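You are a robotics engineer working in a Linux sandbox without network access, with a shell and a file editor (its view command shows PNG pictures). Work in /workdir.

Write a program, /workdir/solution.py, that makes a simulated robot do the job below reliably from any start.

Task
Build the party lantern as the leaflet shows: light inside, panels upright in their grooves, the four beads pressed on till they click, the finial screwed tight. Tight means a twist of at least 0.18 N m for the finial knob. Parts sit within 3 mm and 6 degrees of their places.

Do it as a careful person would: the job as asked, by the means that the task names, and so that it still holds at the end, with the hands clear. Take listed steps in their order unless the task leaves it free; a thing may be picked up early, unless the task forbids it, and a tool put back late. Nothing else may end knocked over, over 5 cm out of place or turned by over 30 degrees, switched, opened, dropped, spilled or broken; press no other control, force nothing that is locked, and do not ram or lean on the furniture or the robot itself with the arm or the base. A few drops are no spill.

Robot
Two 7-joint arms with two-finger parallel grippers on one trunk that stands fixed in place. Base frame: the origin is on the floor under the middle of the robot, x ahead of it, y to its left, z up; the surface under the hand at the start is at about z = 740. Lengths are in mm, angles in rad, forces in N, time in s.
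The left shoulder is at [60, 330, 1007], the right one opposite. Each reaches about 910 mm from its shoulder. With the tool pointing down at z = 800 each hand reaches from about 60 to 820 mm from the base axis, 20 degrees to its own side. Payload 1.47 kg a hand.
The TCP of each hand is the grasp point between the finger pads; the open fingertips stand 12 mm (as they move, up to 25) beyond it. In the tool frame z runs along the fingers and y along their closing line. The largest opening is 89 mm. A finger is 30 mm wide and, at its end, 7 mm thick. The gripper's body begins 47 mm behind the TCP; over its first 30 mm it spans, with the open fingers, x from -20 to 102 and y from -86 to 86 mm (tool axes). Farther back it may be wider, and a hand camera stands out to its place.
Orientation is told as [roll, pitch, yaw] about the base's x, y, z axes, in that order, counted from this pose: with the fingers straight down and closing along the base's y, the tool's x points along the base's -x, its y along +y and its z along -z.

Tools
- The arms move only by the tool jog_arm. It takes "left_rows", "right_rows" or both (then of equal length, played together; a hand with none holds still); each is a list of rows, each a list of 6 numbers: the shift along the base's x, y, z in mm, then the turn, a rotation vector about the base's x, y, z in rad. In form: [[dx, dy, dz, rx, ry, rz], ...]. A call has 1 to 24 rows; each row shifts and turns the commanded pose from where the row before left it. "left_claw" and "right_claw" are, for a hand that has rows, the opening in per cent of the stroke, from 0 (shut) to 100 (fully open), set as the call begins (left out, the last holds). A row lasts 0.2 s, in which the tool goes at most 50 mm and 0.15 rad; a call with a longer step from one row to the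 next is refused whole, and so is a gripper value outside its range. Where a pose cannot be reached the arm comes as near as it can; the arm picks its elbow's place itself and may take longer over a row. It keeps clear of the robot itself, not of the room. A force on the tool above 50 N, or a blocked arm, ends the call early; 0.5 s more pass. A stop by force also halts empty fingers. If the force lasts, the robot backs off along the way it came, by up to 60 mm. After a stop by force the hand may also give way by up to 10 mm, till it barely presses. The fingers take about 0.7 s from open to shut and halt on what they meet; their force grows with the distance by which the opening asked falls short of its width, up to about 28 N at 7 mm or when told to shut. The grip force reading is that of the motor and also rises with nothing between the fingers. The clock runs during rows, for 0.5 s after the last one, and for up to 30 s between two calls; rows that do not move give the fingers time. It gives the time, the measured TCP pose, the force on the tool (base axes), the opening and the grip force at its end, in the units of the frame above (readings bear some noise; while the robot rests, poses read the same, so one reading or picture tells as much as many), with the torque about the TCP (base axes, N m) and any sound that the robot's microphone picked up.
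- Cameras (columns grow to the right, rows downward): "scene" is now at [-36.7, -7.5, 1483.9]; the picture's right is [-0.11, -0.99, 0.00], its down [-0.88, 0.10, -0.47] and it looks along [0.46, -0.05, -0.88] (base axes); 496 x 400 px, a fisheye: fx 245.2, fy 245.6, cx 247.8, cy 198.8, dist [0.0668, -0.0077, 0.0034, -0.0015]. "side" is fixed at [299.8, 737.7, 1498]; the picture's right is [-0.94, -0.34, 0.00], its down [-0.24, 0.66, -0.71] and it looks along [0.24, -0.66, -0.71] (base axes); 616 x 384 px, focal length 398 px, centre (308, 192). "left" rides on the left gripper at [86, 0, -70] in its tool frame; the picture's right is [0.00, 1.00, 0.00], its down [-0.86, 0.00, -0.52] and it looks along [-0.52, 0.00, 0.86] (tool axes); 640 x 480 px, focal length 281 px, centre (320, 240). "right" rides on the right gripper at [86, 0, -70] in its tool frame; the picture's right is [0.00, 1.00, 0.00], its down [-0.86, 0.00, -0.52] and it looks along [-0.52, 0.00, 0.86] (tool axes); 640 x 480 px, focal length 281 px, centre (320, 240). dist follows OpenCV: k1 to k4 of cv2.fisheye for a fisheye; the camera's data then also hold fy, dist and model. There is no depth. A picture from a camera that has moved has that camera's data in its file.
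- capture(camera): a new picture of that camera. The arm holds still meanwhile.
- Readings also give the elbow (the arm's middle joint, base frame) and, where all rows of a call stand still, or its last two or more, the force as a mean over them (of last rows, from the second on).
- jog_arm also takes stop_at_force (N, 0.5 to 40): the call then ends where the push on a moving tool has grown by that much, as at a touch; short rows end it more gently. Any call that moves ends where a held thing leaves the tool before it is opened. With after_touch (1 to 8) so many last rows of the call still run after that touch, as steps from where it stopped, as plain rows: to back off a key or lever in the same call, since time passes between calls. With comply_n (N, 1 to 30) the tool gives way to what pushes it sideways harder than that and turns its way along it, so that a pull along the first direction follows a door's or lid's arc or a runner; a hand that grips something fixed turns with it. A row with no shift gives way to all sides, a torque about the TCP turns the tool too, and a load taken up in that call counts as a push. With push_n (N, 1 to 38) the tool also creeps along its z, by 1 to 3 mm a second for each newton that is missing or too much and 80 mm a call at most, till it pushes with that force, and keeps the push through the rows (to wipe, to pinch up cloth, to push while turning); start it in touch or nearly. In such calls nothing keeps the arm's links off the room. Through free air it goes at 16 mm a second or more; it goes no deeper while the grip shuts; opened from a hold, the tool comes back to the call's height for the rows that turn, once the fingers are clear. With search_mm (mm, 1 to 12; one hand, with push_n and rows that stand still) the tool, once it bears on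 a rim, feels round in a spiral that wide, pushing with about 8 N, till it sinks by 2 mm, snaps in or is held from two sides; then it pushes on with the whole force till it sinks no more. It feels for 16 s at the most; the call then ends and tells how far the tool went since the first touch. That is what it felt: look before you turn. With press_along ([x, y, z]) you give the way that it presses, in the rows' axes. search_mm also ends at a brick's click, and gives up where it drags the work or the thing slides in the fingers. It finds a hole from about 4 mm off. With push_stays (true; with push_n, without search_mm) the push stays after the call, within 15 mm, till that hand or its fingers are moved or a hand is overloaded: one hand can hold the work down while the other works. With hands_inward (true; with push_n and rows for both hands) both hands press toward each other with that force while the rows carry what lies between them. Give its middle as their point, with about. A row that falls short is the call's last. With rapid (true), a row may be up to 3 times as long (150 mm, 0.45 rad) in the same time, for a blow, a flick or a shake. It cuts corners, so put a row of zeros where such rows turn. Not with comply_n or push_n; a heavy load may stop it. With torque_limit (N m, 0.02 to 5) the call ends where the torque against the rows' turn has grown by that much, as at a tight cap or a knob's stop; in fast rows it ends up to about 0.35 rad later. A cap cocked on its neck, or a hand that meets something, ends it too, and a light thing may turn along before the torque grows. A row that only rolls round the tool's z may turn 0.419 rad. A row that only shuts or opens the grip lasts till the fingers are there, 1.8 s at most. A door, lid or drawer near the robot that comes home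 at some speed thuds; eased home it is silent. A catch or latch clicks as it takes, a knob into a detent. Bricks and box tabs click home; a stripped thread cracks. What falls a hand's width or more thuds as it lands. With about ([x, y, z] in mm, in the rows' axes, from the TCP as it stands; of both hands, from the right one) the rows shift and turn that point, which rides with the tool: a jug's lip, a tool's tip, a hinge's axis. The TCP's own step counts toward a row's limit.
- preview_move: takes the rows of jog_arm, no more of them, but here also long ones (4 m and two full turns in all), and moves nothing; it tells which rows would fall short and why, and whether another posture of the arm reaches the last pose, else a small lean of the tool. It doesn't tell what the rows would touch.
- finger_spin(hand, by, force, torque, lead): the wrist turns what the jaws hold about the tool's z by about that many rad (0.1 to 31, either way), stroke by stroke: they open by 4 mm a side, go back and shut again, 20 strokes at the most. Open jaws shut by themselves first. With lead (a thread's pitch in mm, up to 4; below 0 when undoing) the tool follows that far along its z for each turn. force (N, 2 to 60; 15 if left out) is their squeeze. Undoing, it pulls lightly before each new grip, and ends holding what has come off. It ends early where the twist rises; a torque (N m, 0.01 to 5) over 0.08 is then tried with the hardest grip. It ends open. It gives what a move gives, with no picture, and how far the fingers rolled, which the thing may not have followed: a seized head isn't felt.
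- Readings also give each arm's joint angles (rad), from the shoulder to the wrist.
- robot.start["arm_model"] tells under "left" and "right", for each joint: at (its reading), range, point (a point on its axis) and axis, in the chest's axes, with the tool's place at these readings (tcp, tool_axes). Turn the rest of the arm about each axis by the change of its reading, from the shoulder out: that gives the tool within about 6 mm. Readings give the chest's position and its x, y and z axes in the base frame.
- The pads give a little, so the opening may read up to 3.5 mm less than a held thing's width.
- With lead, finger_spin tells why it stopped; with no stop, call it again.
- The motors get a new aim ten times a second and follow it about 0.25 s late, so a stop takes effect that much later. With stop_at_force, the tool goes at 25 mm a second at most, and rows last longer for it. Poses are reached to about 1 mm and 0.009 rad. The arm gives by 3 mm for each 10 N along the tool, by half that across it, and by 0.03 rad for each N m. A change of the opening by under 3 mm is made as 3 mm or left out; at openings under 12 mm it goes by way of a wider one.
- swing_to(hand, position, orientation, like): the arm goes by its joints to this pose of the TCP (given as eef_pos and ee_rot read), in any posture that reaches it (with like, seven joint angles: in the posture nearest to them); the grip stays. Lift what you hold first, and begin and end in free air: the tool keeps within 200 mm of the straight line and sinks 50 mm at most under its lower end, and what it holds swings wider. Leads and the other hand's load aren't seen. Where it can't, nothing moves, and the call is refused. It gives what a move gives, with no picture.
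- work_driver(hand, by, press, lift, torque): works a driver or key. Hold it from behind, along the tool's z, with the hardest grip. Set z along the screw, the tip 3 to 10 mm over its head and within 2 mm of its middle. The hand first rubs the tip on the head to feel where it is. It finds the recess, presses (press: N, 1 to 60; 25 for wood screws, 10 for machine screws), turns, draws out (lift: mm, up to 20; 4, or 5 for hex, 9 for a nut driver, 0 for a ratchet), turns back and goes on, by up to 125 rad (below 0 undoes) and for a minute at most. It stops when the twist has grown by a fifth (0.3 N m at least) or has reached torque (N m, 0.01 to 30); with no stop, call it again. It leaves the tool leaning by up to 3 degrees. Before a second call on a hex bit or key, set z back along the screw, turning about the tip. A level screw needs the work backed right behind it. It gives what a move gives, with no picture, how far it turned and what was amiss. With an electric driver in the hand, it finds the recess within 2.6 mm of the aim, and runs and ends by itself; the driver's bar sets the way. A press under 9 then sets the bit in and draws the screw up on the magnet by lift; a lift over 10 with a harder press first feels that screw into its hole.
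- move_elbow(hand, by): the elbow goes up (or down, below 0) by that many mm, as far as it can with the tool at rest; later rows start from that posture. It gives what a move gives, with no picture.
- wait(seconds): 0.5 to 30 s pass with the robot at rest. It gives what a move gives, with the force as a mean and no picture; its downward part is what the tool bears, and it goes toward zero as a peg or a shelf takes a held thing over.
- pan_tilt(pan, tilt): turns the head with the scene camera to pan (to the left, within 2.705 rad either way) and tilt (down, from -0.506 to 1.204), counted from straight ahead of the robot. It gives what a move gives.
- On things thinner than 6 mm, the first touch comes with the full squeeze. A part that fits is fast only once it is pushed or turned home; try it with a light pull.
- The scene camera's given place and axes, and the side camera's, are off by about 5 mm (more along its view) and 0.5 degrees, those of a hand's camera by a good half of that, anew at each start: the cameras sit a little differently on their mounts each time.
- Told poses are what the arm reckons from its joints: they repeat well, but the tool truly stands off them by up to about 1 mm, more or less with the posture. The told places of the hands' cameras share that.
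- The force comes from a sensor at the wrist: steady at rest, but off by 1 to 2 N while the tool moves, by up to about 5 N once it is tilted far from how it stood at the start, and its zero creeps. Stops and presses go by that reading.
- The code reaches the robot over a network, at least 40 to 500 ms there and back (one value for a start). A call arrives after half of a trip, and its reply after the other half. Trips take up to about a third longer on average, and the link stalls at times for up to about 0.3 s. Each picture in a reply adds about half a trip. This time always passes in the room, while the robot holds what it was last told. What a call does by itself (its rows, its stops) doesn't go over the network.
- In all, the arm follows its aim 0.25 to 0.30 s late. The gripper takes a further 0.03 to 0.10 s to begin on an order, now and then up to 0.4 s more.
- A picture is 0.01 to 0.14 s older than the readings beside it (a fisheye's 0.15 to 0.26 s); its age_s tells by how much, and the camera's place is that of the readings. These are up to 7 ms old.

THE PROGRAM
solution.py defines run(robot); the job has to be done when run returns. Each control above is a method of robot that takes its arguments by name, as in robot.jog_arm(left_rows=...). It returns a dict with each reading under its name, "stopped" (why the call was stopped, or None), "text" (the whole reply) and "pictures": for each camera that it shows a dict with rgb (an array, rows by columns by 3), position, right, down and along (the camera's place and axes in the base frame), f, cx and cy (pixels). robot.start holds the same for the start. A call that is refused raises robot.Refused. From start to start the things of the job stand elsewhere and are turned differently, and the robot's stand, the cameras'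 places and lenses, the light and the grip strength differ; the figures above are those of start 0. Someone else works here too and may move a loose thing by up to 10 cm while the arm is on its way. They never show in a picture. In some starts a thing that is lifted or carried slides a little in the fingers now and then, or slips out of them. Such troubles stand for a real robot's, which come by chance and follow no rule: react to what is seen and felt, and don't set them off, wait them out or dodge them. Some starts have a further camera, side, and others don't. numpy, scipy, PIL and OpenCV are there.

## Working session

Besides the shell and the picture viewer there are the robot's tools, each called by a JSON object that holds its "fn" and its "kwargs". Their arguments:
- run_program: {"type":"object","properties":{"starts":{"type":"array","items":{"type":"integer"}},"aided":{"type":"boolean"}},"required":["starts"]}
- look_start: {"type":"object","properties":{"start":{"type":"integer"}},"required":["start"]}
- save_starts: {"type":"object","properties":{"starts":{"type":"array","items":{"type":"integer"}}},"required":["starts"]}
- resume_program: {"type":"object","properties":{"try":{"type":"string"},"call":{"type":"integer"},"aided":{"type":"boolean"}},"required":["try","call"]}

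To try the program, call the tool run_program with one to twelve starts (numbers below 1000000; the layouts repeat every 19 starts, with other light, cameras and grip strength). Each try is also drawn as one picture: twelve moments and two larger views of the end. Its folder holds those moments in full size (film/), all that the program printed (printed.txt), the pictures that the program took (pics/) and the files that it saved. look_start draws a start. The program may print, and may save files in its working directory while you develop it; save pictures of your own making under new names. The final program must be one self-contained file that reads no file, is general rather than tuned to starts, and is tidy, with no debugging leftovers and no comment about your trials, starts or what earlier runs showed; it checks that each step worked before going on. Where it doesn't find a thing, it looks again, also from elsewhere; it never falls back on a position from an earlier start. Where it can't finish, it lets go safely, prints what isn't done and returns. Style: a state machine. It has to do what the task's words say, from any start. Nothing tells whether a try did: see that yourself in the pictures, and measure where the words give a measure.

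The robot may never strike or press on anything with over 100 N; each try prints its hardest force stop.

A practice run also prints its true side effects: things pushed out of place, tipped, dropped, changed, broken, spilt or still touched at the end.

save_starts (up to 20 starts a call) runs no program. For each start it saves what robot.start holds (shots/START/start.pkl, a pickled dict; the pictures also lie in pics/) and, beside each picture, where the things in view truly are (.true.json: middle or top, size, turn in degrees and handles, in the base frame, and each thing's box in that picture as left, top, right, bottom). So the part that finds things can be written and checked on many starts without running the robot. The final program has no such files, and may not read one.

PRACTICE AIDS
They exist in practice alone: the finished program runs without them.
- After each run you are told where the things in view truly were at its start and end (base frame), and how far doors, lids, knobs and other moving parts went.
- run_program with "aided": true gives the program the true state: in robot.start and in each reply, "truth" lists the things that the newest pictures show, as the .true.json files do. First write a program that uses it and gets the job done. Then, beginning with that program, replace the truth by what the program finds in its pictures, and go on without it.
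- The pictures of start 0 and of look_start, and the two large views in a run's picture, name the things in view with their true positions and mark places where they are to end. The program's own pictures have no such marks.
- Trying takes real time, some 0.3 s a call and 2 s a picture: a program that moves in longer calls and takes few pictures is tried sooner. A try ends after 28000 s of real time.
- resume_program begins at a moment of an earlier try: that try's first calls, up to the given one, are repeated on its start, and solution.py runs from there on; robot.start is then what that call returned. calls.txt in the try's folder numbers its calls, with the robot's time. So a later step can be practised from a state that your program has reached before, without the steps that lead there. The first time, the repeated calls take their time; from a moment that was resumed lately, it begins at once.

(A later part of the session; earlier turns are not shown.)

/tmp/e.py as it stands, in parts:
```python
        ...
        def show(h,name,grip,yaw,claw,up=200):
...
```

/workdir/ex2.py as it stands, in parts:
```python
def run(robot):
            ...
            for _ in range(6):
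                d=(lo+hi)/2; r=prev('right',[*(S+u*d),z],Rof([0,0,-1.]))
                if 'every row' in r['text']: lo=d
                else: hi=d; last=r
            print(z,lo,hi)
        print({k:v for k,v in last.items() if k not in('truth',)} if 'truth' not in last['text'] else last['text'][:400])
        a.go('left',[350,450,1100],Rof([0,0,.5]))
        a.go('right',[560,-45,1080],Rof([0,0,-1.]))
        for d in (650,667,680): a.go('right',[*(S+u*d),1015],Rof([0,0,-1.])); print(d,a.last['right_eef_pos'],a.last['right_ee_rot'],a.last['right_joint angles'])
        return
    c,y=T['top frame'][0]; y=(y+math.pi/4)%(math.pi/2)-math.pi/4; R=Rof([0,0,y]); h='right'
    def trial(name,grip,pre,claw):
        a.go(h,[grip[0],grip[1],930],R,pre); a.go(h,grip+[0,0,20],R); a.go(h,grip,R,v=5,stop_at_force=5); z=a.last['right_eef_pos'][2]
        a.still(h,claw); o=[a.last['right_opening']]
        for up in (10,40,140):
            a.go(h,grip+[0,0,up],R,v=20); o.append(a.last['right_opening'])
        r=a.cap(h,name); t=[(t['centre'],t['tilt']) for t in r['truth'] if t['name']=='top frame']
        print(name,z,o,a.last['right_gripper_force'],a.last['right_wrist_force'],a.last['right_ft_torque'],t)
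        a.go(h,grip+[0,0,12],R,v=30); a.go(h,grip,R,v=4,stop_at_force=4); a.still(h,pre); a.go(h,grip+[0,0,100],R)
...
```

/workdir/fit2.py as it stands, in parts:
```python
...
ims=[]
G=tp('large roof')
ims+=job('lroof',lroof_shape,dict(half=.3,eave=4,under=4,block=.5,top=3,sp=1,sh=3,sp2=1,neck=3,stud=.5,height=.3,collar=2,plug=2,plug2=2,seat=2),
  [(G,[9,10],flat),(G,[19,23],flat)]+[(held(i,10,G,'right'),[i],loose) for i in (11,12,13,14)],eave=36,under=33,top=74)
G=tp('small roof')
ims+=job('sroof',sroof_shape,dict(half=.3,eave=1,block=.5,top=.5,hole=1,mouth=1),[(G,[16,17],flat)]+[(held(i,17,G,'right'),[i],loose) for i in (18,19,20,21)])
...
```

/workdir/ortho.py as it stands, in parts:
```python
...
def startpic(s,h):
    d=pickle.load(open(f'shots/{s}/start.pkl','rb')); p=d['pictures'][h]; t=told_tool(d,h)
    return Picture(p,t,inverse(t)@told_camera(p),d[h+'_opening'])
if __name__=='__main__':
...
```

View /workdir/v/a.png

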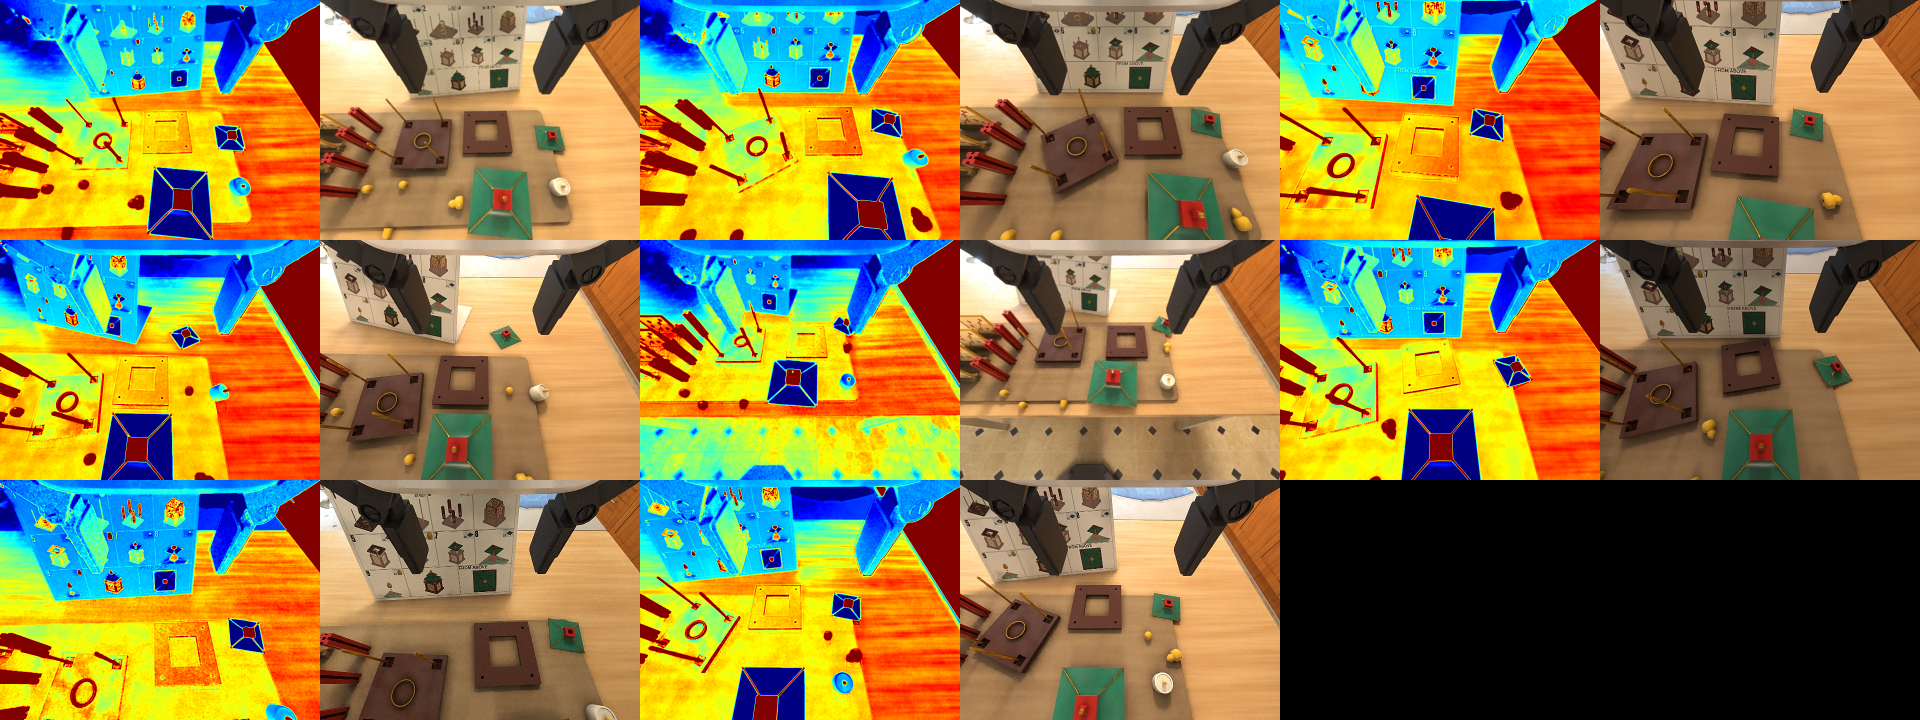

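```bash
cd /workdir && cp -r src src_old && cat > src/a_head.py <<'E'
"""Builds the party lantern in the order of its leaflet.

The hand cameras find the parts: colour marks give a rough pose, and a fit of the part's
edges gives the exact one.  A state machine (Builder) then takes each part through
choose, approach, grasp, carry, seat, fasten, release and check.

Lengths are in mm and angles in rad.  A pose is a 4x4 matrix; a part's own frame has
its origin in the middle of its foot and z along its axis.
"""
import math
from collections import Counter, namedtuple

import cv2
import numpy as np
from scipy.spatial import ConvexHull
from scipy.spatial.transform import Rotation

# ------------------------------------------------------------------ poses

X, Y, Z = np.eye(3)
DOWN = np.diag([-1.0, 1.0, -1.0])       # the tool's axes with the fingers straight down
QUARTER, HALF, FULL = math.pi / 2, math.pi, 2 * math.pi


def unit(v):
    return np.asarray(v, float) / (np.linalg.norm(v) + 1e-12)


def turn(vector):
    return cv2.Rodrigues(np.asarray(vector, float))[0]


def turn_of(matrix):
    return Rotation.from_matrix(matrix).as_rotvec()


def pose(position=(0, 0, 0), axes=None):
    result = np.eye(4)
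    result[:3, 3] = position
    if axes is not None:
        result[:3, :3] = axes
    return result


def inverse(p):
    return pose(-p[:3, :3].T @ p[:3, 3], p[:3, :3].T)


def apply(p, points):
    return np.asarray(points, float) @ p[:3, :3].T + p[:3, 3]


def shifted(p, shift):
    return pose(p[:3, 3] + shift, p[:3, :3])


def nudged(p, step, axes=np.eye(3)):
    """The pose shifted by step[:3] and turned about its origin by step[3:6], both in axes."""
    return pose(p[:3, 3] + axes @ step[:3], turn(axes @ step[3:6]) @ p[:3, :3])


def step_between(a, b):
    """The shift and the turn, in the base's axes, that take the pose a to b."""
    return np.r_[b[:3, 3] - a[:3, 3], turn_of(b[:3, :3] @ a[:3, :3].T)]


def gap_between(a, b):
    """How far apart two poses are: a distance and an angle."""
    step = step_between(a, b)
    return np.linalg.norm(step[:3]), np.linalg.norm(step[3:])


def upright(position, yaw=0.0):
    return pose(position, turn(Z * yaw))


def yaw_of(p):
    return np.arctan2(p[..., 1, 0] - p[..., 0, 1], p[..., 0, 0] + p[..., 1, 1])


def tilt_of(p):
    return math.acos(np.clip(p[2, 2], -1, 1))


def wrap(angle, period=FULL):
    return (angle + period / 2) % period - period / 2


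def heading(angle):
    return np.array([math.cos(angle), math.sin(angle), 0.0])


def apart(a, b):
    """The level distance of two poses."""
    return float(np.linalg.norm(a[:2, 3] - b[:2, 3]))


def ramp(value, zero, one):
    return np.clip((value - zero) / (one - zero), 0, 1)
E
cat > src/b_shape.py <<'E'


# ------------------------------------------------------------------ shapes

TONES = ("red", "green", "gold", "brown", "white", "paper", "dark")
CORNERS = ((1, 1), (-1, 1), (-1, -1), (1, -1))


def box(x, y, z):
    return [(i, j, k) for i in x for j in y for k in z]


def square(half, z, centre=(0, 0)):
    return [(centre[0] + i * half, centre[1] + j * half, z) for i, j in CORNERS]


def circle(radius, z, centre=(0, 0), sides=24):
    return [(centre[0] + radius * math.cos(a), centre[1] + radius * math.sin(a), z)
            for a in np.arange(sides) * FULL / sides]


def turned(profile, centre=(0, 0), sides=24):
    return [point for radius, z in profile for point in circle(radius, z, centre, sides)]


def spaced(a, b, spacing):
    count = max(1, round(np.linalg.norm(b - a) / spacing))
    return a + (np.arange(count)[:, None] + 0.5) / count * (b - a)


class Shape:
    """Convex solids, and sample points on those of their edges that a picture can show."""

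    def __init__(self, spacing=2.0):
        self.spacing = spacing
        self.hulls, self.planes, self.tones = [], [], []
        self.edges = np.zeros((0, 14))      # point, tangent, two face normals, tone, is a rim
        self.wire = np.zeros((0, 3))        # points on all edges, for clearances

    def edge(self, a, b, first, second, tone, rim, keep):
        rest = np.r_[unit(b - a), first, second, TONES.index(tone), rim]
        rows = [np.r_[point, rest] for point in spaced(a, b, self.spacing) if keep(point)]
        self.edges = np.vstack([self.edges, *rows])

    def solid(self, points, tone, keep=lambda point: True):
        """Adds the convex hull of the points; keep(point) tells which of its edges show."""
        hull = ConvexHull(np.asarray(points, float))
        self.hulls.append(hull.points[hull.vertices])
        self.planes.append(np.unique(hull.equations.round(5), axis=0))
        self.tones.append(tone)
        wire = [self.wire, self.hulls[-1]]
        for face, others in enumerate(hull.neighbors):
            for corner, other in enumerate(others):
                first, second = hull.equations[face, :3], hull.equations[other, :3]
                if other > face and first @ second < 0.99999:
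                    a, b = hull.points[np.delete(hull.simplices[face], corner)]
                    wire.append(spaced(a, b, 2 * self.spacing))
                    if keep:
                        self.edge(a, b, first, second, tone, False, keep)
        self.wire = np.vstack(wire)
        return self

    def rim(self, loop, face, tone, keep=lambda point: True):
        """Adds the rim of a face: anticlockwise about its normal for a hole, else clockwise."""
        loop = np.asarray(loop, float)
        for a, b in zip(loop, np.roll(loop, -1, axis=0)):
            self.edge(a, b, face, unit(np.cross(face, b - a)), tone, True, keep)
        return self

    def add(self, other, at):
        axes = at[:3, :3]
        self.hulls += [apply(at, hull) for hull in other.hulls]
        for planes in other.planes:
            normals = planes[:, :3] @ axes.T
            self.planes.append(np.c_[normals, planes[:, 3] - normals @ at[:3, 3]])
        self.tones += other.tones
        vectors = (other.edges[:, 3:12].reshape(-1, 3) @ axes.T).reshape(-1, 9)
        self.edges = np.vstack([self.edges, np.c_[apply(at, other.edges[:, :3]), vectors, other.edges[:, 12:]]])
        self.wire = np.vstack([self.wire, apply(at, other.wire)])
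        return self

    def finish(self):
        corners = np.vstack(self.hulls)
        self.corners = corners[ConvexHull(corners).vertices]
        self.low, self.high = corners.min(0), corners.max(0)
        self.middle = (self.low + self.high) / 2
        self.balls = [(h.mean(0), np.linalg.norm(h - h.mean(0), axis=1).max()) for h in self.hulls]
        self.wire = self.wire[np.unique(np.round(self.wire / 2), axis=0, return_index=True)[1]]
        return self

    def hides(self, eye, points):
        """Which of the points lie behind this shape as seen from the eye (own frame)."""
        hidden = np.zeros(len(points), bool)
        rays = points - eye
        squares = (rays * rays).sum(1)
        for planes, (centre, radius) in zip(self.planes, self.balls):
            along = np.clip(rays @ (centre - eye) / squares, 0, 1)
            near = np.linalg.norm(eye + along[:, None] * rays - centre, axis=1) < radius
            near = np.flatnonzero(near & ~hidden)
            if len(near):
                rate = rays[near] @ planes[:, :3].T
                rate[np.abs(rate) < 1e-9] = 1e-9
                hit = -(planes[:, :3] @ eye + planes[:, 3]) / rate
                enter = np.where(rate < 0, hit, 0).max(1)
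                leave = np.where(rate > 0, hit, 1).min(1)
                hidden[near] = enter < leave
        return hidden

    def distance(self, points, limit):
        """How near the points (own frame) come at the least, up to limit; below 0 inside."""
        points = points[((points > self.low - limit) & (points < self.high + limit)).all(1)]
        if not len(points):
            return limit
        return min(limit, min((points @ p[:, :3].T + p[:, 3]).max(1).min() for p in self.planes))


def joined(bodies):
    """One shape made of (shape, pose) pairs."""
    whole = Shape()
    for shape, at in bodies:
        whole.add(shape, at)
    return whole.finish()


def clearance(shape, at, other, there, limit):
    """The room between two shapes, up to limit."""
    to_other = inverse(there) @ at
    corners = apply(to_other, shape.corners)
    if (corners.min(0) > other.high + limit).any() or (corners.max(0) < other.low - limit).any():
        return limit
    return min(other.distance(apply(to_other, shape.wire), limit),
               shape.distance(apply(inverse(to_other), other.wire), limit))
E
cat > src/c_parts.py <<'E'


# ------------------------------------------------------------------ the hand

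STROKE = 89.0


def tip_reach(opening):
    """How far the fingertips stand beyond the TCP."""
    return math.sqrt(55.0 ** 2 - (opening / 2 - 9.0) ** 2) - 30.04


def finger_shape():
    """The finger on the tool's +y side, with the middle of its pad's end at the origin."""
    def slab(half, faces, end, radius, back):
        arc = [(half - radius + radius * math.cos(a), end - radius + radius * math.sin(a))
               for a in np.linspace(0, QUARTER, 4)] + [(half, back)]
        return [(side * x, y, z) for x, z in arc for side in (-1, 1) for y in faces]

    shape = Shape(1.0)
    shape.solid(slab(14.8, (0, 3.7), -0.9, 3, -39), "dark", lambda p: p[2] > -35)
    shape.solid(slab(16, (3.7, 7), 0.4, 4, -40), "dark", lambda p: p[2] > -17)
    shape.solid(box((-8, 8), (7, 12.5), (-40, -9)), "dark", None)
    shape.solid(box((-17, 17), (2, 20), (-58, -41)), "dark", None)
    return shape.finish()


def palm_shape():
    """The gripper's body with its camera and the wrist."""
    shape = Shape(3.0)
    shape.solid(box((-22, 22), (-52, 52), (-47,)) + box((-37, 37), (-52, 52), (-150,)), "white", None)
    shape.solid(box((-57, -30), (-17, 17), (-125, -80)), "dark", None)
    shape.solid(box((72, 105), (-14, 14), (-100, -78)) + box((90, 96), (-14, 14), (-65,)), "dark", None)
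    shape.solid(box((72,), (-8, 8), (-100, -85)) + box((37,), (-8, 8), (-132, -115)), "dark", None)
    shape.solid(turned([(42, -150), (48, -290)], sides=8), "white", None)
    return shape.finish()


FINGER, PALM = finger_shape(), palm_shape()
LINK = Shape(3.0).solid(box((-16, 16), (2, 20), (-44,)) + box((-16, 16), (45,), (-60, -85))
                        + box((-16, 16), (8,), (-85,)), "dark", None).finish()


def finger_poses(tool, opening):
    return [tool @ upright((0, side * opening / 2, tip_reach(opening)), QUARTER * (1 - side))
            for side in (1, -1)]


def hand_bodies(tool, opening):
    """The two fingers, then the rest of the hand, as (shape, pose) pairs."""
    fingers = finger_poses(tool, opening)
    return [(shape, at) for shape in (FINGER, LINK) for at in fingers] + [(PALM, tool)]


# ------------------------------------------------------------------ the kit

TABLE, MAT = 740.0, 749.0               # levels
PLATE, ROD_TOP = 20.0, 146.0            # heights in the lantern's base
RODS = [(55.0 * i, 55.0 * j) for i, j in CORNERS]


def base_shape():
    shape = Shape(3.0).solid(square(75, 0) + square(75, PLATE), "brown", None)
    shape.rim(square(75, PLATE)[::-1], Z, "brown")
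    for rod in RODS:
        shape.solid(turned([(2.5, PLATE), (2.5, ROD_TOP - 2), (1.2, ROD_TOP)], rod, 12), "gold",
                    lambda p: p[2] > PLATE + 5)
        shape.rim(square(10.3, PLATE, rod), Z, "brown")
    return shape.solid(turned([(23.9, PLATE), (23.9, PLATE + 5.6)]), "gold").finish()


def light_shape():
    shape = Shape(2.0).solid(turned([(19, 0), (19, 29), (18, 30)]), "white")
    flame = turned([(1.5, 30), (3.9, 35), (3.5, 39), (0.5, 47)], sides=12)
    return shape.solid(flame, "gold", lambda p: p[2] > 32).finish()


def post_shape():
    shape = Shape(2.0).solid(square(6, 0) + square(6, 110), "red", None)
    for i, j in CORNERS:
        shape.solid(box((2.7 * i, 10 * i), (2.7 * j, 10 * j), (0, 110)), "red", lambda p: abs(p[:2]).max() > 6.5)
    return shape.rim(circle(3.05, 110, sides=12), Z, "red").finish()


def panel_shape():
    return Shape(2.0).solid(box((-48, 48), (-2, 2), (0, 101)), "gold").finish()


def frame_shape():
    shape = Shape(3.0)
    for side in (1, -1):
        shape.solid(box((35.3 * side, 72 * side), (-72, 72), (0, 12)), "brown", None)
        shape.solid(box((-35.3, 35.3), (35.3 * side, 72 * side), (0, 12)), "brown", None)
    shape.rim(square(71.9, 12)[::-1], Z, "brown").rim(square(35.3, 12), Z, "brown")
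    for rod in RODS:
        shape.rim(circle(3.5, 12, rod, 12), Z, "brown")
    return shape.finish()


def bead_shape():
    return Shape(1.5).solid(turned([(9, 0), (9, 15), (6.4, 18.6), (2.5, 20.8)]), "gold").finish()


def large_roof_shape():
    shape = Shape(2.5)
    shape.solid(square(66, 33) + square(66, 36.6) + square(38, 45), "green", None)
    shape.solid(square(38, 45) + square(18, 56), "green", None)
    shape.rim(square(66, 36.6)[::-1], Z, "green", lambda p: abs(p[:2]).min() < 62)
    shape.solid(square(18, 56) + square(18, 76), "red", lambda p: p[2] > 59)
    shape.solid(square(5, 76) + square(5, 90) + square(3, 96), "red", lambda p: 77 < p[2] < 95.9)
    shape.solid(turned([(2.5, 96), (2.5, 109), (1.8, 110)], sides=12), "gold", lambda p: p[2] > 97)
    shape.solid(square(32, 0) + square(39.5, 7.5) + square(39.5, 33), "red", None)
    return shape.finish()


def small_roof_shape():
    shape = Shape(2.0).solid(square(40, 0) + square(40, 2.7) + square(11, 12), "green", None)
    shape.rim(square(40, 2.7)[::-1], Z, "green", lambda p: abs(p[:2]).min() < 36)
    shape.solid(square(11, 12) + square(11, 26), "red", lambda p: p[2] > 15)
    return shape.rim(square(5.5, 26), Z, "red").finish()


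def finial_shape():
    shape = Shape(1.5)
    shape.solid(turned([(10.4, 0), (12.9, 3.2), (12.9, 13.4), (9.6, 16.7), (6.3, 19)]), "gold", lambda p: p[2] < 18.9)
    shape.solid(turned([(6.3, 19), (8.3, 23.9), (5.7, 30.1), (0.6, 35)]), "gold", lambda p: p[2] > 19.1)
    return shape.finish()


def marks(tone, points, weight=1.0):
    """Points at which a thing shows the tone or, with a weight below 0, doesn't."""
    return [(*point, TONES.index(tone), weight) for point in points]


def border(half, z, along):
    """Points on the sides of a square."""
    return [p for t in along for p in ((half, t, z), (-half, t, z), (t, half, z), (t, -half, z))]


def column(heights, x=0.0, y=0.0):
    return [(x, y, z) for z in heights]


def lying(radius, middle, axis=Y):
    """The pose of a part that lies on its side."""
    return pose(Z * radius, turn(axis * QUARTER)) @ pose(-Z * middle)


class Kind:
    """A sort of thing.

    period is the turn about its axis after which it looks the same (0 if it is round).
    Its marks within core of the middle show however it is turned.  rests are the poses
    in which it can stand or lie, each with the headings that differ.
    """

    def __init__(self, name, shape, period, core, signs, count=1, side=None, headings=None):
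        self.name, self.shape, self.period, self.core, self.count = name, shape, period, core, count
        self.marks = np.array(signs, float)
        if headings is None:
            headings = np.arange(0, period or 0.1, QUARTER / 12)
        self.rests = [(np.eye(4), headings)]
        if side is not None:
            self.rests.append((side, np.arange(0, FULL, FULL / (48 if period else 12))))

    def twins(self, at):
        """The poses that look the same as this one."""
        return [at @ upright((0, 0, 0), yaw) for yaw in np.arange(0, FULL - 0.01, self.period or FULL / 24)]


BASE = Kind("base", base_shape(), QUARTER, 70,
            marks("brown", circle(66, PLATE, sides=8) + border(69, PLATE, (-68, -35, 35)))
            + marks("gold", circle(23, 25, sides=6) + [(*rod, z) for rod in RODS for z in (60, 100, 138)])
            + marks("brown", border(86, PLATE, (-60, 0, 60)), -0.4))
LIGHT = Kind("light", light_shape(), 0, 15,
             marks("white", circle(14, 28, sides=8) + circle(12, 16, sides=4)) + marks("gold", column((36, 39)), 2)
             + marks("white", circle(32, 22, sides=8), -1), side=lying(19, 15))
POST = Kind("post", post_shape(), QUARTER, 10,
            marks("red", column((6, 25, 45, 55, 65, 85)) + square(7, 109) + square(7, 4))
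            + marks("red", circle(20, 108, sides=8), -0.5), count=4, side=lying(10, 55))
PANEL = Kind("panel", panel_shape(), HALF, 5,
             marks("gold", [(x, 0, 99) for x in range(-44, 45, 11)] + column((40, 60, 80), 45)
                   + column((40, 60, 80), -45)) + marks("gold", [(-58, 0, 99), (58, 0, 99)], -1), count=4)
FRAME = Kind("top frame", frame_shape(), QUARTER, 62,
             marks("brown", circle(61, 12, sides=8) + border(67, 12, (-66, -35, 35)) + border(41, 12, (-40, 0)))
             + marks("brown", border(82, 12, (-60, 0, 60)) + square(20, 12), -0.7))
BEAD = Kind("bead", bead_shape(), 0, 12,
            marks("gold", circle(6, 11, sides=6) + column((4, 17))) + marks("gold", circle(19, 10, sides=10), -0.7),
            count=4, side=lying(9, 10))
LARGE_ROOF = Kind("large roof", large_roof_shape(), QUARTER, 60,
                  marks("green", border(59, 38, (-45, 0, 45)) + border(42, 44, (0,))) + marks("red", square(11, 75))
                  + marks("green", border(76, 36, (-55, 0, 55)), -0.7))
SMALL_ROOF = Kind("small roof", small_roof_shape(), QUARTER, 36,
                  marks("green", border(33, 4, (-22, 0, 22))) + marks("red", square(7, 24))
                  + marks("green", border(50, 3, (-32, 0, 32)), -0.7))
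FINIAL = Kind("finial", finial_shape(), 0, 12,
              marks("gold", circle(10, 8, sides=6) + column((3, 14, 22, 26, 29)))
              + marks("gold", circle(24, 8, sides=10), -0.5), side=lying(12.9, 8))

# The posts stand on a row of pins on the mat and the panels in a row of racks beside them.
# The mat's frame has its origin under the first pin.
MAT_MIDDLE, MAT_HALF, MAT_CORNER = np.array([90.0, -155.0]), np.array([159.5, 379.0]), 18.0
STORED = ([(POST, upright((60.0 * k, 0, 0))) for k in range(4)]
          + [(PANEL, upright((60.0 * k, 130, 0), QUARTER)) for k in range(4)])
HOLDERS = {POST: Shape().solid(square(2, 0) + square(2, 26), "dark", None).finish(),
           PANEL: Shape().solid(box((-49, 49), (-11, 11), (0, 19)), "dark", None).finish()}
STORE = Kind("rows of posts and panels", joined((kind.shape, at) for kind, at in STORED), FULL, 10,
             [(*apply(at, mark[:3]), *mark[3:]) for kind, at in STORED for mark in kind.marks],
             headings=np.arange(-0.6, 0.61, 0.025))
LEAFLET = Kind("leaflet", Shape(5.0).solid(box((-8, 180), (-220, 220), (0,)) + box((-8,), (-220, 220), (15,))
                                           + box((152, 180), (-220, 220), (272,)), "paper", None).finish(), FULL, 30,
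               marks("paper", [(x, y, 10 + 1.56 * x) for x in (4, 20, 50) for y in np.linspace(-195, 195, 9)])
               + marks("paper", [(-16, y, 0) for y in np.linspace(-195, 195, 14)]
                       + [(x, y, 10 + 1.56 * x) for x in (4, 20) for y in (-235, 235)], -1),
               headings=np.arange(-0.6, 0.61, 0.04))
E
cat > src/d_picture.py <<'E'


# ------------------------------------------------------------------ pictures

def tones_of(rgb):
    """How well each colour fits each of TONES, from 0 to 1, along a new first axis."""
    red, green, blue = (rgb[..., k] + 6.0 for k in range(3))
    a, b = np.log(red / green), np.log(green / blue)
    pale = ramp(a + b, 0.56, 0.4) * ramp(a, -0.15, -0.05)
    return np.stack([
        ramp(a, 0.6, 0.9) * ramp(a - b, 0.2, 0.5),
        ramp(a, 0.0, -0.3),
        ramp(b, 0.62, 0.92) * ramp(a, 0.85, 0.62),
        ramp(a - b, 0.04, 0.2) * ramp(a, 1.0, 0.75) * ramp(a, 0.15, 0.28) * ramp(green, 150, 120),
        pale * ramp(green, 85, 125),
        pale * ramp(green, 40, 60) * ramp(green, 235, 210),
        ramp(red, 125, 85) * ramp(np.abs(a) + np.abs(b), 0.6, 0.35)])


class Picture:
    """A hand camera's picture with the tool's pose and the fingers' opening at that moment."""

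    def __init__(self, shot, tool, mount, opening):
        self.rgb = np.asarray(shot["rgb"], np.float32)
        self.focal = float(shot["f"])
        self.centre = np.array([shot["cx"], shot["cy"]], float) - 0.5
        self.size = np.array(self.rgb.shape[1::-1])
        self.tool, self.mount, self.opening = tool, mount, opening
        self._tones = None

    @property
    def camera(self):
        return self.tool @ self.mount

    @property
    def tones(self):
        """The maps of TONES, each widened by a pixel."""
        if self._tones is None:
            maps = tones_of(cv2.GaussianBlur(self.rgb, (0, 0), 0.9))
            self._tones = np.array([cv2.dilate(m, np.ones((3, 3))) for m in maps], np.float16)
        return self._tones

    def pixels(self, local):
        """The pixels of points given in the camera's frame."""
        return self.centre + self.focal * local[..., :2] / np.maximum(local[..., 2:], 1.0)

    def shows(self, pixels, margin=3):
        return ((pixels >= margin) & (pixels <= self.size - 1 - margin)).all(-1)

    def hand(self):
        """The parts of the hand that are in the camera's view."""
        return hand_bodies(self.tool, self.opening)[:4]


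def visible_edges(picture, shape, at, others):
    """The edge samples of the shape that the picture should show, with pixels and outward normals."""
    to_camera = inverse(picture.camera) @ at
    eye = inverse(to_camera)[:3, 3]
    edges = shape.edges
    view = eye - edges[:, :3]
    view /= np.linalg.norm(view, axis=1, keepdims=True)
    first, second = (view * edges[:, 6:9]).sum(1), (view * edges[:, 9:12]).sum(1)
    rim = edges[:, 13] > 0
    edges = edges[np.where(rim, first > 0.15, first * second < 0)]
    rim = edges[:, 13:] > 0
    local = apply(to_camera, edges[:, :3])
    pixels = picture.pixels(local)
    outward = np.where(rim, edges[:, 9:12], edges[:, 6:9] + edges[:, 9:12])
    tangents = picture.pixels(apply(to_camera, edges[:, :3] + 0.1 * edges[:, 3:6])) - pixels
    lengths = np.linalg.norm(tangents, axis=1)
    normals = tangents[:, ::-1] * (1, -1) / (lengths[:, None] + 1e-9)
    side = picture.pixels(apply(to_camera, edges[:, :3] + 0.1 * outward)) - pixels
    normals *= np.sign((normals * side).sum(1))[:, None]
    good = picture.shows(pixels) & (local[:, 2] > 20) & (lengths * local[:, 2] > 0.02 * picture.focal)
    lifted = edges[:, :3] + 0.3 * np.where(rim, edges[:, 6:9], outward)
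    good[good] = ~shape.hides(eye, lifted[good])
    for other, there in others:
        if good.any():
            to_other = inverse(there) @ at
            good[good] = ~other.hides(apply(to_other, eye), apply(to_other, edges[good, :3]))
    chosen = np.flatnonzero(good)
    cells = np.round(pixels[chosen] / 2).astype(int) @ (1, 4096)
    chosen = chosen[np.unique(cells, return_index=True)[1]]
    return edges[chosen], pixels[chosen], normals[chosen]


def find_edges(picture, edges, pixels, normals, reach):
    """Seeks each edge along its normal; gives how far off it lies and how clear it is (0 to 1)."""
    steps = np.arange(-reach - 3, reach + 3.1, 0.5)
    profile = 0
    for side in (-1.0, 0.0, 1.0):
        spots = (pixels[:, None] + steps[None, :, None] * normals[:, None]
                 + side * (normals[:, ::-1] * (1, -1))[:, None]).astype(np.float32)
        profile = profile + cv2.remap(picture.rgb, spots[..., 0], spots[..., 1], cv2.INTER_LINEAR,
                                      borderMode=cv2.BORDER_REPLICATE) / 3
    rows, count = np.arange(len(edges)), len(steps) - 10
    tone = tones_of(profile)[edges[:, 12].astype(int), rows]

    def mean(values, shifts):
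        return sum(values[:, 5 + k:5 + k + count] for k in shifts) / len(shifts)

    inside, outside = mean(tone, (-2, -3, -4, -5)), mean(tone, (2, 3, 4, 5))
    before, after = mean(profile, (-1, -2)), mean(profile, (1, 2))
    slope = np.linalg.norm((after - before) * (0.55, 0.75, 0.37), axis=2)
    contrast = np.linalg.norm(np.log((after + 12) / (before + 12)), axis=2)
    clear = (0.15 + 0.85 * inside) * contrast / (contrast + 0.25) * (0.55 + 0.45 * (inside - outside))
    peak = np.zeros_like(slope, bool)
    peak[:, 1:-1] = (slope[:, 1:-1] >= slope[:, :-2]) & (slope[:, 1:-1] > slope[:, 2:])
    places = steps[5:5 + count]
    best = (clear * peak * np.exp(-0.5 * (places / reach) ** 2)).argmax(1).clip(1, count - 2)
    left, top, right = (slope[rows, best + k] for k in (-1, 0, 1))
    fine = 0.25 * (left - right) / np.minimum(left - 2 * top + right, -1e-6)
    return places[best] + fine.clip(-0.25, 0.25), (clear * peak)[rows, best]


class Match:
    """The edges of one shape as they were found in one picture."""

    def __init__(self, picture, shape, at, others, reach):
        edges, pixels, self.normals = visible_edges(picture, shape, at, others)
        self.picture, self.points = picture, edges[:, :3]
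        self.off, clear = np.zeros((2, 0))
        if len(edges):
            self.off, clear = find_edges(picture, edges, pixels, self.normals, reach)
        self.found = pixels + self.off[:, None] * self.normals
        self.weights = ramp(clear, 0.04, 0.3)

    def misses(self, to_camera):
        return ((self.picture.pixels(apply(to_camera, self.points)) - self.found) * self.normals).sum(1)


def solve(misses, weights, start, spread, scale, rounds=3):
    """Robust least squares for parameters that are expected within spread of zero."""
    values = np.array(start, float)
    probes = np.diag(np.minimum(spread, 1.0) * 1e-3)
    for _ in range(rounds):
        now = misses(values)
        slopes = np.array([(misses(values + p) - now) / p.sum() for p in probes]).T * spread
        firm = weights / (1 + (now / scale) ** 2)
        normal = slopes.T @ (slopes * firm[:, None]) + np.eye(len(values))
        values = values - spread * np.linalg.solve(normal, slopes.T @ (firm * now) + values / spread)
    return values


def support_of(misses, weights):
    """The share of the edge samples that were found where they belong."""
    return float((ramp(np.abs(misses), 1.4, 0.5) * ramp(weights, 0, 0.3)).sum() / (len(misses) + 3))


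class Fit:
    """A shape's pose fitted to pictures.

    spread tells how far each of its three shifts and three turns (in axes, about its
    middle) may be from the guess; others are the bodies that may hide it.
    """

    def __init__(self, shape, guess, pictures, spread, others=(), axes=np.eye(3), reaches=(8, 5, 3, 2)):
        spread = np.r_[spread, 0.2]         # the last: how much too large things look, in pixels
        values = np.zeros(7)
        start, back = guess @ pose(shape.middle), pose(-shape.middle)
        views = [inverse(picture.camera) for picture in pictures]

        def placed(v):
            return nudged(start, v, axes) @ back

        def misses(v):
            at = placed(v)
            return np.concatenate([m.misses(view @ at) for m, view in zip(matches, views)]) + v[6]

        for reach in reaches:
            matches = [Match(p, shape, placed(values), [*others, *p.hand()], reach) for p in pictures]
            weights = np.concatenate([m.weights for m in matches])
            values = solve(misses, weights, values, spread, 0.3 * reach)
        self.pose, self.count = placed(values), len(weights)
        self.support = support_of(misses(values), weights)


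def calibrate(pictures, base, others):
    """Fits the camera's mount to the open fingers and to views of the base from several sides.

    The pictures get the new mount.  Gives the base's pose and the least support of any picture.
    """
    told = pictures[0].mount
    spread = np.array([3, 3, 8, 0.008, 0.008, 0.008, 6, 6, 0.7, 0.001, 0.001, 0.05, 0.2])
    values = np.zeros(len(spread))
    sights = [(picture, BASE.shape, None) for picture in pictures]
    sights += [(picture, FINGER, at) for picture in pictures for at in finger_poses(picture.tool, picture.opening)]

    def adopt(v):
        for picture in pictures:
            picture.mount = nudged(told, v, told[:3, :3])
        return [nudged(base, v[6:]) if at is None else at for _, _, at in sights]

    def misses(v):
        return [m.misses(inverse(m.picture.camera) @ at) + v[12] for m, at in zip(matches, adopt(v))]

    for reach in (14, 11, 8, 6, 4, 3, 2, 2):
        matches = [Match(picture, shape, at, [] if shape is FINGER else [*others, *picture.hand()], reach)
                   for (picture, shape, _), at in zip(sights, adopt(values))]
        weights = np.concatenate([m.weights for m in matches])
        values = solve(lambda v: np.concatenate(misses(v)), weights, values, spread, 0.3 * reach, 2)
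    supports = [support_of(miss, m.weights) for miss, m in zip(misses(values), matches)]
    return nudged(base, values[6:]), min(supports[:len(pictures)] + [np.mean(supports[len(pictures):])])


class Evidence:
    """What pictures say for a kind of thing at a place, leaving out what known bodies explain."""

    def __init__(self, pictures, bodies):
        self.views = [(p, inverse(p.camera), *self.cover(p, [*bodies, *p.hand()])) for p in pictures]

    @staticmethod
    def cover(picture, bodies):
        """For each pixel, the depth and the tone of the nearest known solid."""
        depth = np.full(picture.rgb.shape[:2], np.inf, np.float32)
        tones = np.full(picture.rgb.shape[:2], -1, np.int16)
        to_camera = inverse(picture.camera)
        solids = [(apply(to_camera @ at, hull), tone) for shape, at in bodies
                  for hull, tone in zip(shape.hulls, shape.tones)]
        for local, tone in sorted(solids, key=lambda solid: -solid[0][:, 2].mean()):
            if local[:, 2].min() > 5:
                outline = cv2.convexHull(picture.pixels(local).round().astype(np.int32))
                for layer, value in ((depth, float(local[:, 2].mean())), (tones, TONES.index(tone))):
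                    cv2.fillConvexPoly(layer, outline, value)
                    cv2.polylines(layer, [outline], True, value, 3)
        return depth, tones

    def scores(self, signs, spots):
        """For each spot, how well the marks show around it (up to 1), and in how many views."""
        tones, weights = signs[:, 3].astype(int), signs[:, 4]
        shown, seen = np.zeros((2, len(spots), len(signs)), np.float32)
        for picture, to_camera, depth, covering in self.views:
            local = apply(to_camera, spots)[:, None] + signs[:, :3] @ to_camera[:3, :3].T
            pixels = picture.pixels(local)
            valid = picture.shows(pixels) & (local[..., 2] > 30) & (local[..., 2] < 620)
            u, v = np.moveaxis((pixels * valid[..., None]).round().astype(int), -1, 0)
            valid &= (depth[v, u] > local[..., 2]) & (covering[v, u] != tones)
            shown += picture.tones[tones, v, u] * valid
            seen += valid
        own, foreign = np.maximum(weights, 0), np.minimum(weights, 0)
        score = shown @ own / (seen @ own + 0.15 * own.sum())
        score += shown @ foreign / (seen @ (weights < 0) + 1)
        return score, seen @ own / own.sum()

    def score(self, kind, at):
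        signs = np.c_[kind.marks[:, :3] @ at[:3, :3].T, kind.marks[:, 3:]]
        score, views = self.scores(signs, at[None, :3, 3])
        return float(score[0]), float(views[0])

    def search(self, kind, spots, least=0.4, most=6):
        """Rough poses of the kind resting on some of the spots, the likeliest first."""
        found = []
        for rest, headings in kind.rests:
            signs = np.c_[apply(rest, kind.marks[:, :3]), kind.marks[:, 3:]]
            core = self.scores(signs[(signs[:, 4] > 0) & (np.hypot(*signs[:, :2].T) <= kind.core)], spots)[0]
            likely = spots[np.argsort(-core)[:min(1500, int((core > 0.3).sum()))]]
            table = np.array([self.scores(np.c_[signs[:, :3] @ turn(Z * yaw).T, signs[:, 3:]], likely)[0]
                              for yaw in headings])
            found += [(table[k, i], upright(likely[i], headings[k]) @ rest, likely[i])
                      for i, k in enumerate(table.argmax(0)) if table[k, i] > least]
        best = []
        for score, at, spot in sorted(found, key=lambda item: -item[0]):
            if len(best) < most and all(np.linalg.norm(spot - other) > 14 for _, other in best):
                best.append((at, spot))
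        return [at for at, _ in best]
E
cat > lib.py <<'E'
"""development: loads the sources as one module"""
import glob as _g, pickle, json, time, sys
for _f in sorted(_g.glob('/workdir/src/[a-y]_*.py')): exec(compile(open(_f).read(),_f,'exec'))
np.set_printoptions(suppress=True,linewidth=200,precision=2)
from mont import mont
def told_camera(p): 
    u,_,v=np.linalg.svd(np.c_[p['right'],p['down'],p['along']]); return pose(p['position'],u@v)
def told_tool(d,h): return pose(d[h+'_eef_pos'],Rotation.from_euler('xyz',d[h+'_ee_rot']).as_matrix()@DOWN)
def load_log(path):
    L=pickle.load(open(path,'rb')); out=[]; M={}
    for n,h,p,d in L: M.setdefault(h,[]).append(inverse(told_tool(d,h))@told_camera(p))
    M={h:pose(np.mean([m[:3,3] for m in ms],0),Rotation.from_matrix([m[:3,:3] for m in ms]).mean().as_matrix()) for h,ms in M.items()}
    for n,h,p,d in L:
        q=Picture(p,told_camera(p)@inverse(M[h]),M[h],d[h+'_opening']); q.name=n; q.side=h; q.d=d; out.append(q)
    return out
def truth(s):
    T={}
    for t in json.load(open(f'/workdir/shots/{s%19}/pics/000_scene.true.json'))['things']: T.setdefault(t['name'],[]).append(t)
    return T
def project(pic,pts): return pic.pixels(apply(inverse(pic.camera),np.atleast_2d(pts)))
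def brief(p): return '(%.1f,%.1f,%.1f y%.1f t%.1f)'%(*p[:3,3],math.degrees(yaw_of(p)),math.degrees(tilt_of(p)))
def draw(pic,items,scale=3,crop=None,gamma=0.7,size=None,text=None):
    """items: (shape,pose[,others])"""
    ms=[Match(pic,it[0],it[1],(list(it[2]) if len(it)>2 else [])+([] if it[0] is FINGER else pic.hand()),2) for it in items]
    if crop is None:
        u=np.vstack([project(pic,apply(it[1],it[0].corners)) for it in items]); lo=np.maximum(u.min(0)-15,0); hi=np.minimum(u.max(0)+15,pic.size)
        if (hi-lo).min()<5: lo,hi=np.zeros(2),pic.size
        crop=[int(lo[0]),int(lo[1]),int(hi[0]),int(hi[1])]
    im=pic.rgb[crop[1]:crop[3],crop[0]:crop[2]]
    if size: scale=size/max(im.shape[:2])
    im=cv2.resize((255*(im/255)**gamma).astype('u1'),None,fx=scale,fy=scale,interpolation=cv2.INTER_CUBIC)
    for m in ms:
        for f,n,o,w in zip(m.found,m.normals,m.off,m.weights):
            q=((f-o*n-crop[:2]+.5)*scale-.5)*8
            cv2.circle(im,(int(q[0]),int(q[1])),9 if scale>1.5 else 5,(0,255,255) if abs(o)<1 and w>.15 else (255,0,255),-1,cv2.LINE_AA,3)
    im=np.ascontiguousarray(im[::-1,::-1])
    if text: cv2.putText(im,text,(2,12),0,.45,(255,255,0),1)
    return im
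E
cat > t_cal.py <<'E'
t0=__import__('time').time()
from lib import *
print('load',time.time()-t0)
def grid(c,r,z,step=4):
    g=np.mgrid[-r:r+1:step,-r:r+1:step].reshape(2,-1).T+c[:2]; return np.c_[g,np.full(len(g),z)]
for s,d in ((2,'004_start2'),(4,'004_start4'),(16,'004_start16')):
    P=load_log(f'runs/{d}/log.pkl'); t=time.time()
    g=Evidence(P[:2],[]).search(BASE,grid(np.array([500,0]),350,MAT)); print(s,[brief(a) for a in g[:3]],truth(s)['lantern base'][0]['centre'],'%.1f'%(time.time()-t))
    for h in ('left','right'):
        Q=[p for p in P if p.side==h and p.name=='base']; Q=[Q[0],Q[2],Q[3]]; m0=Q[0].mount; t=time.time()
        f=Fit(BASE.shape,g[0],Q,[8,8,1,.001,.001,.1],reaches=(16,12,8))
        b,sup=calibrate(Q,f.pose,[]); print(h,brief(b),'%.2f'%sup,step_between(np.eye(4),inverse(m0)@Q[0].mount)*[1,1,1,1e3,1e3,1e3],'%.1f'%(time.time()-t))
        for p in P:
            if p.side==h: p.mount=Q[0].mount
    Q=[p for p in P if p.name in('base','start')]; known=[(BASE.shape,b)]
    for kind in (STORE,LEAFLET,LARGE_ROOF,FRAME,SMALL_ROOF,LIGHT,FINIAL,BEAD):
        t=time.time(); E=Evidence(Q,known); g=E.search(kind,grid(b[:3,3],480,TABLE if kind is LEAFLET else MAT,8 if kind is LEAFLET else 4)); t1=time.time()-t
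        out=[]
        for a in g[:kind.count+1]:
            if kind is LEAFLET: out.append(brief(a)+'%.2f'%E.score(kind,a)[0]); continue
            f=Fit(kind.shape,a,Q,[5,5,5,.2,.2,.2],known); out.append('%s %.2f>%.2f s%.2f n%d'%(brief(f.pose),E.score(kind,a)[0],E.score(kind,f.pose)[0],f.support,f.count))
            if len(out)<=kind.count: known.append((kind.shape,f.pose))
        print(' ',kind.name,'%.1f %.1f'%(t1,time.time()-t),*out)
print(pickle.load(open('mounts.pkl','rb')))
E
python3 t_cal.py
```

```text
load 0.8228051662445068
2 ['(450.0,50.0,749.0 y0.0 t0.0)', '(526.0,-134.0,749.0 y0.0 t0.0)', '(462.0,58.0,749.0 y82.5 t0.0)'] [450.0, 51.0, 822.0] 0.4
left (450.7,52.0,749.1 y-0.4 t0.1) 0.91 [-1.07 -2.71  4.09 -5.9   8.24  2.53] 0.5
right (450.6,51.9,748.9 y-0.4 t0.1) 0.80 [-1.25 -0.32 -4.03  1.06 -1.62 -6.98] 0.5
  rows of posts and panels 11.5 12.9 (360.0,205.1,749.2 y0.5 t0.2) 0.81>0.81 s0.66 n8940 (420.0,205.3,749.6 y0.6 t0.2) 0.67>0.67 s0.54 n6071
  leaflet 2.8 2.8 (730.6,163.9,740.0 y-13.8 t0.0)0.84 (698.6,51.9,740.0 y-18.3 t0.0)0.84
  large roof 1.7 2.1 (364.1,-144.2,749.0 y0.1 t0.1) 0.92>0.91 s0.87 n1802 (364.1,-144.2,749.0 y0.1 t0.1) 0.74>0.91 s0.89 n1716
  top frame 2.8 3.3 (529.1,-133.8,748.6 y0.2 t0.3) 0.98>0.98 s0.93 n2503 (529.1,-133.8,748.6 y0.2 t0.3) 0.68>0.98 s0.93 n2503
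  small roof 0.9 1.1 (623.6,-324.2,746.5 y49.8 t9.0) 0.74>0.77 s0.64 n707 (623.8,-324.5,746.5 y49.8 t8.9) 0.53>0.76 s0.65 n690
  light 2.3 2.4 (145.8,-289.1,752.3 y0.1 t6.3) 0.46>0.43 s0.11 n34 (101.5,-251.3,757.8 y1.0 t18.2) 0.45>0.28 s0.35 n34
  finial 1.8 2.0 (370.3,-254.4,768.3 y-120.8 t102.2) 0.90>0.89 s0.49 n175 (358.0,-275.7,761.3 y57.9 t90.0) 0.85>0.84 s0.82 n124
  bead 1.5 2.0 (344.0,257.6,749.8 y-2.7 t0.8) 0.95>0.94 s0.84 n176 (277.6,189.4,740.2 y-1.7 t0.7) 0.95>0.96 s0.79 n277 (279.7,113.4,740.3 y4.3 t1.2) 0.94>0.98 s0.77 n308 (459.4,-301.2,754.9 y98.4 t96.8) 0.89>0.88 s0.70 n122 (374.3,-251.4,765.3 y-105.2 t105.3) 0.85>0.00 s0.69 n83
4 ['(486.0,2.0,749.0 y30.0 t0.0)', '(474.0,10.0,749.0 y37.5 t0.0)', '(538.0,-174.0,749.0 y0.0 t0.0)'] [487.0, 3.0, 822.0] 0.3
left (487.5,2.6,747.9 y28.0 t0.1) 0.88 [ 1.71 -0.1   0.35 -0.43 -5.54  2.19] 0.5
right (488.1,2.3,748.7 y27.9 t0.1) 0.85 [-0.14  0.3  -0.1   0.25 -2.3  -0.44] 0.5
  rows of posts and panels 13.0 14.4 (375.3,155.1,748.9 y0.3 t0.1) 0.78>0.78 s0.63 n9737 (435.5,155.1,748.4 y0.5 t0.1) 0.64>0.63 s0.47 n6368
  leaflet 2.2 2.2 (688.1,-37.7,740.0 y0.0 t0.0)0.92 (688.1,-53.7,740.0 y2.3 t0.0)0.87
  large roof 1.3 1.6 (353.1,-221.1,748.1 y-5.2 t0.3) 0.91>0.91 s0.88 n1264 (334.8,-232.6,743.9 y35.0 t4.4) 0.73>0.66 s0.12 n373
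  top frame 2.0 2.4 (544.1,-184.9,747.8 y0.1 t0.2) 0.98>0.98 s0.91 n2599 (543.6,-77.8,747.1 y0.4 t0.9) 0.67>0.66 s0.35 n1730
  small roof 0.6 0.8 (568.0,-347.3,749.2 y74.1 t0.5) 0.86>0.85 s0.71 n865 (568.4,-345.1,749.9 y-13.8 t0.9) 0.56>0.85 s0.66 n520
  light 1.8 1.9 (460.6,-376.0,750.8 y-3.1 t7.9) 0.51>0.62 s0.55 n136 (704.9,-235.1,753.6 y126.3 t61.2) 0.45>0.48 s0.34 n209
  finial 1.4 1.5 (335.8,-332.2,763.7 y-90.1 t116.8) 0.92>0.92 s0.56 n102 (309.5,112.5,744.6 y20.7 t21.5) 0.87>0.92 s0.35 n480
  bead 1.1 1.5 (314.5,18.2,749.0 y3.5 t0.6) 0.98>0.97 s0.86 n301 (315.7,110.1,749.2 y-3.3 t1.6) 0.97>0.96 s0.82 n328 (319.4,242.1,748.6 y0.3 t3.9) 0.93>0.88 s0.73 n152 (350.1,-341.4,750.4 y-7.2 t33.6) 0.88>0.81 s0.65 n59 (286.9,172.6,749.3 y129.5 t82.8) 0.81>0.80 s0.64 n157
16 ['(578.0,86.0,749.0 y0.0 t0.0)', '(570.0,98.0,749.0 y7.5 t0.0)', '(602.0,-98.0,749.0 y0.0 t0.0)'] [580.0, 83.0, 822.0] 0.2
left (579.2,83.3,748.2 y-1.9 t0.0) 0.79 [-1.67 -0.86 -2.07 -3.31  0.87 -3.45] 0.4
right (579.5,84.1,748.4 y-1.9 t0.1) 0.78 [-1.59  1.16  2.58  5.37  1.85 -4.41] 0.4
  rows of posts and panels 11.0 12.6 (454.2,242.5,749.3 y-1.6 t0.2) 0.76>0.76 s0.62 n9700 (514.1,240.5,749.3 y-1.5 t0.2) 0.61>0.60 s0.49 n7083
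  leaflet 2.9 2.9 (779.5,-43.9,740.0 y-6.9 t0.0)0.88 (795.5,-51.9,740.0 y-6.9 t0.0)0.77
  large roof 1.7 2.0 (446.1,-107.2,748.6 y-1.9 t0.1) 0.92>0.90 s0.85 n1433 (446.3,-107.2,748.5 y-1.8 t0.2) 0.74>0.90 s0.88 n889
  top frame 2.7 3.2 (611.4,-102.8,747.3 y-1.9 t0.3) 0.97>0.98 s0.91 n2670 (611.5,-102.8,747.1 y88.1 t0.1) 0.68>0.98 s0.90 n749
  small roof 1.1 1.4 (643.7,-307.1,745.8 y63.0 t9.5) 0.78>0.72 s0.65 n392 (646.5,-308.1,743.7 y58.5 t13.6) 0.61>0.68 s0.55 n146
  light 2.6 2.8 (396.7,-210.0,748.3 y2.0 t1.3) 0.70>0.73 s0.86 n122 (983.7,-286.6,751.5 y-2.5 t24.0) 0.54>0.28 s0.27 n75
  finial 1.8 2.1 (434.6,-17.3,744.2 y1.6 t18.5) 0.91>0.87 s0.32 n597 (543.5,-214.9,756.9 y85.3 t68.1) 0.90>0.90 s0.64 n370
  bead 1.5 2.1 (493.8,189.8,748.7 y-1.6 t1.2) 0.98>0.98 s0.88 n345 (397.2,82.9,748.8 y-0.3 t1.5) 0.97>0.96 s0.88 n236 (393.1,25.5,748.7 y4.8 t2.4) 0.97>0.97 s0.84 n249 (543.0,-201.1,759.7 y-84.2 t133.9) 0.81>0.81 s0.51 n207 (558.3,-220.5,757.3 y144.7 t69.8) 0.77>0.77 s0.58 n164
{(2, 'left'): array([-0.78, -2.52,  3.9 , -0.  ,  0.01,  0.  ]), (2, 'right'): array([-0.84, -0.18, -4.29,  0.  , -0.  , -0.01]), (4, 'left'): array([ 1.39, -0.17,  0.09, -0.  , -0.  ,  0.  ]), (4, 'right'): array([-0.36,  0.29, -0.46, -0.  , -0.  , -0.  ]), (16, 'left'): array([-1.36, -0.9 , -2.4 , -0.  , -0.  , -0.  ]), (16, 'right'): array([-1.53,  0.98,  2.05,  0.  ,  0.  , -0.  ])}
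```

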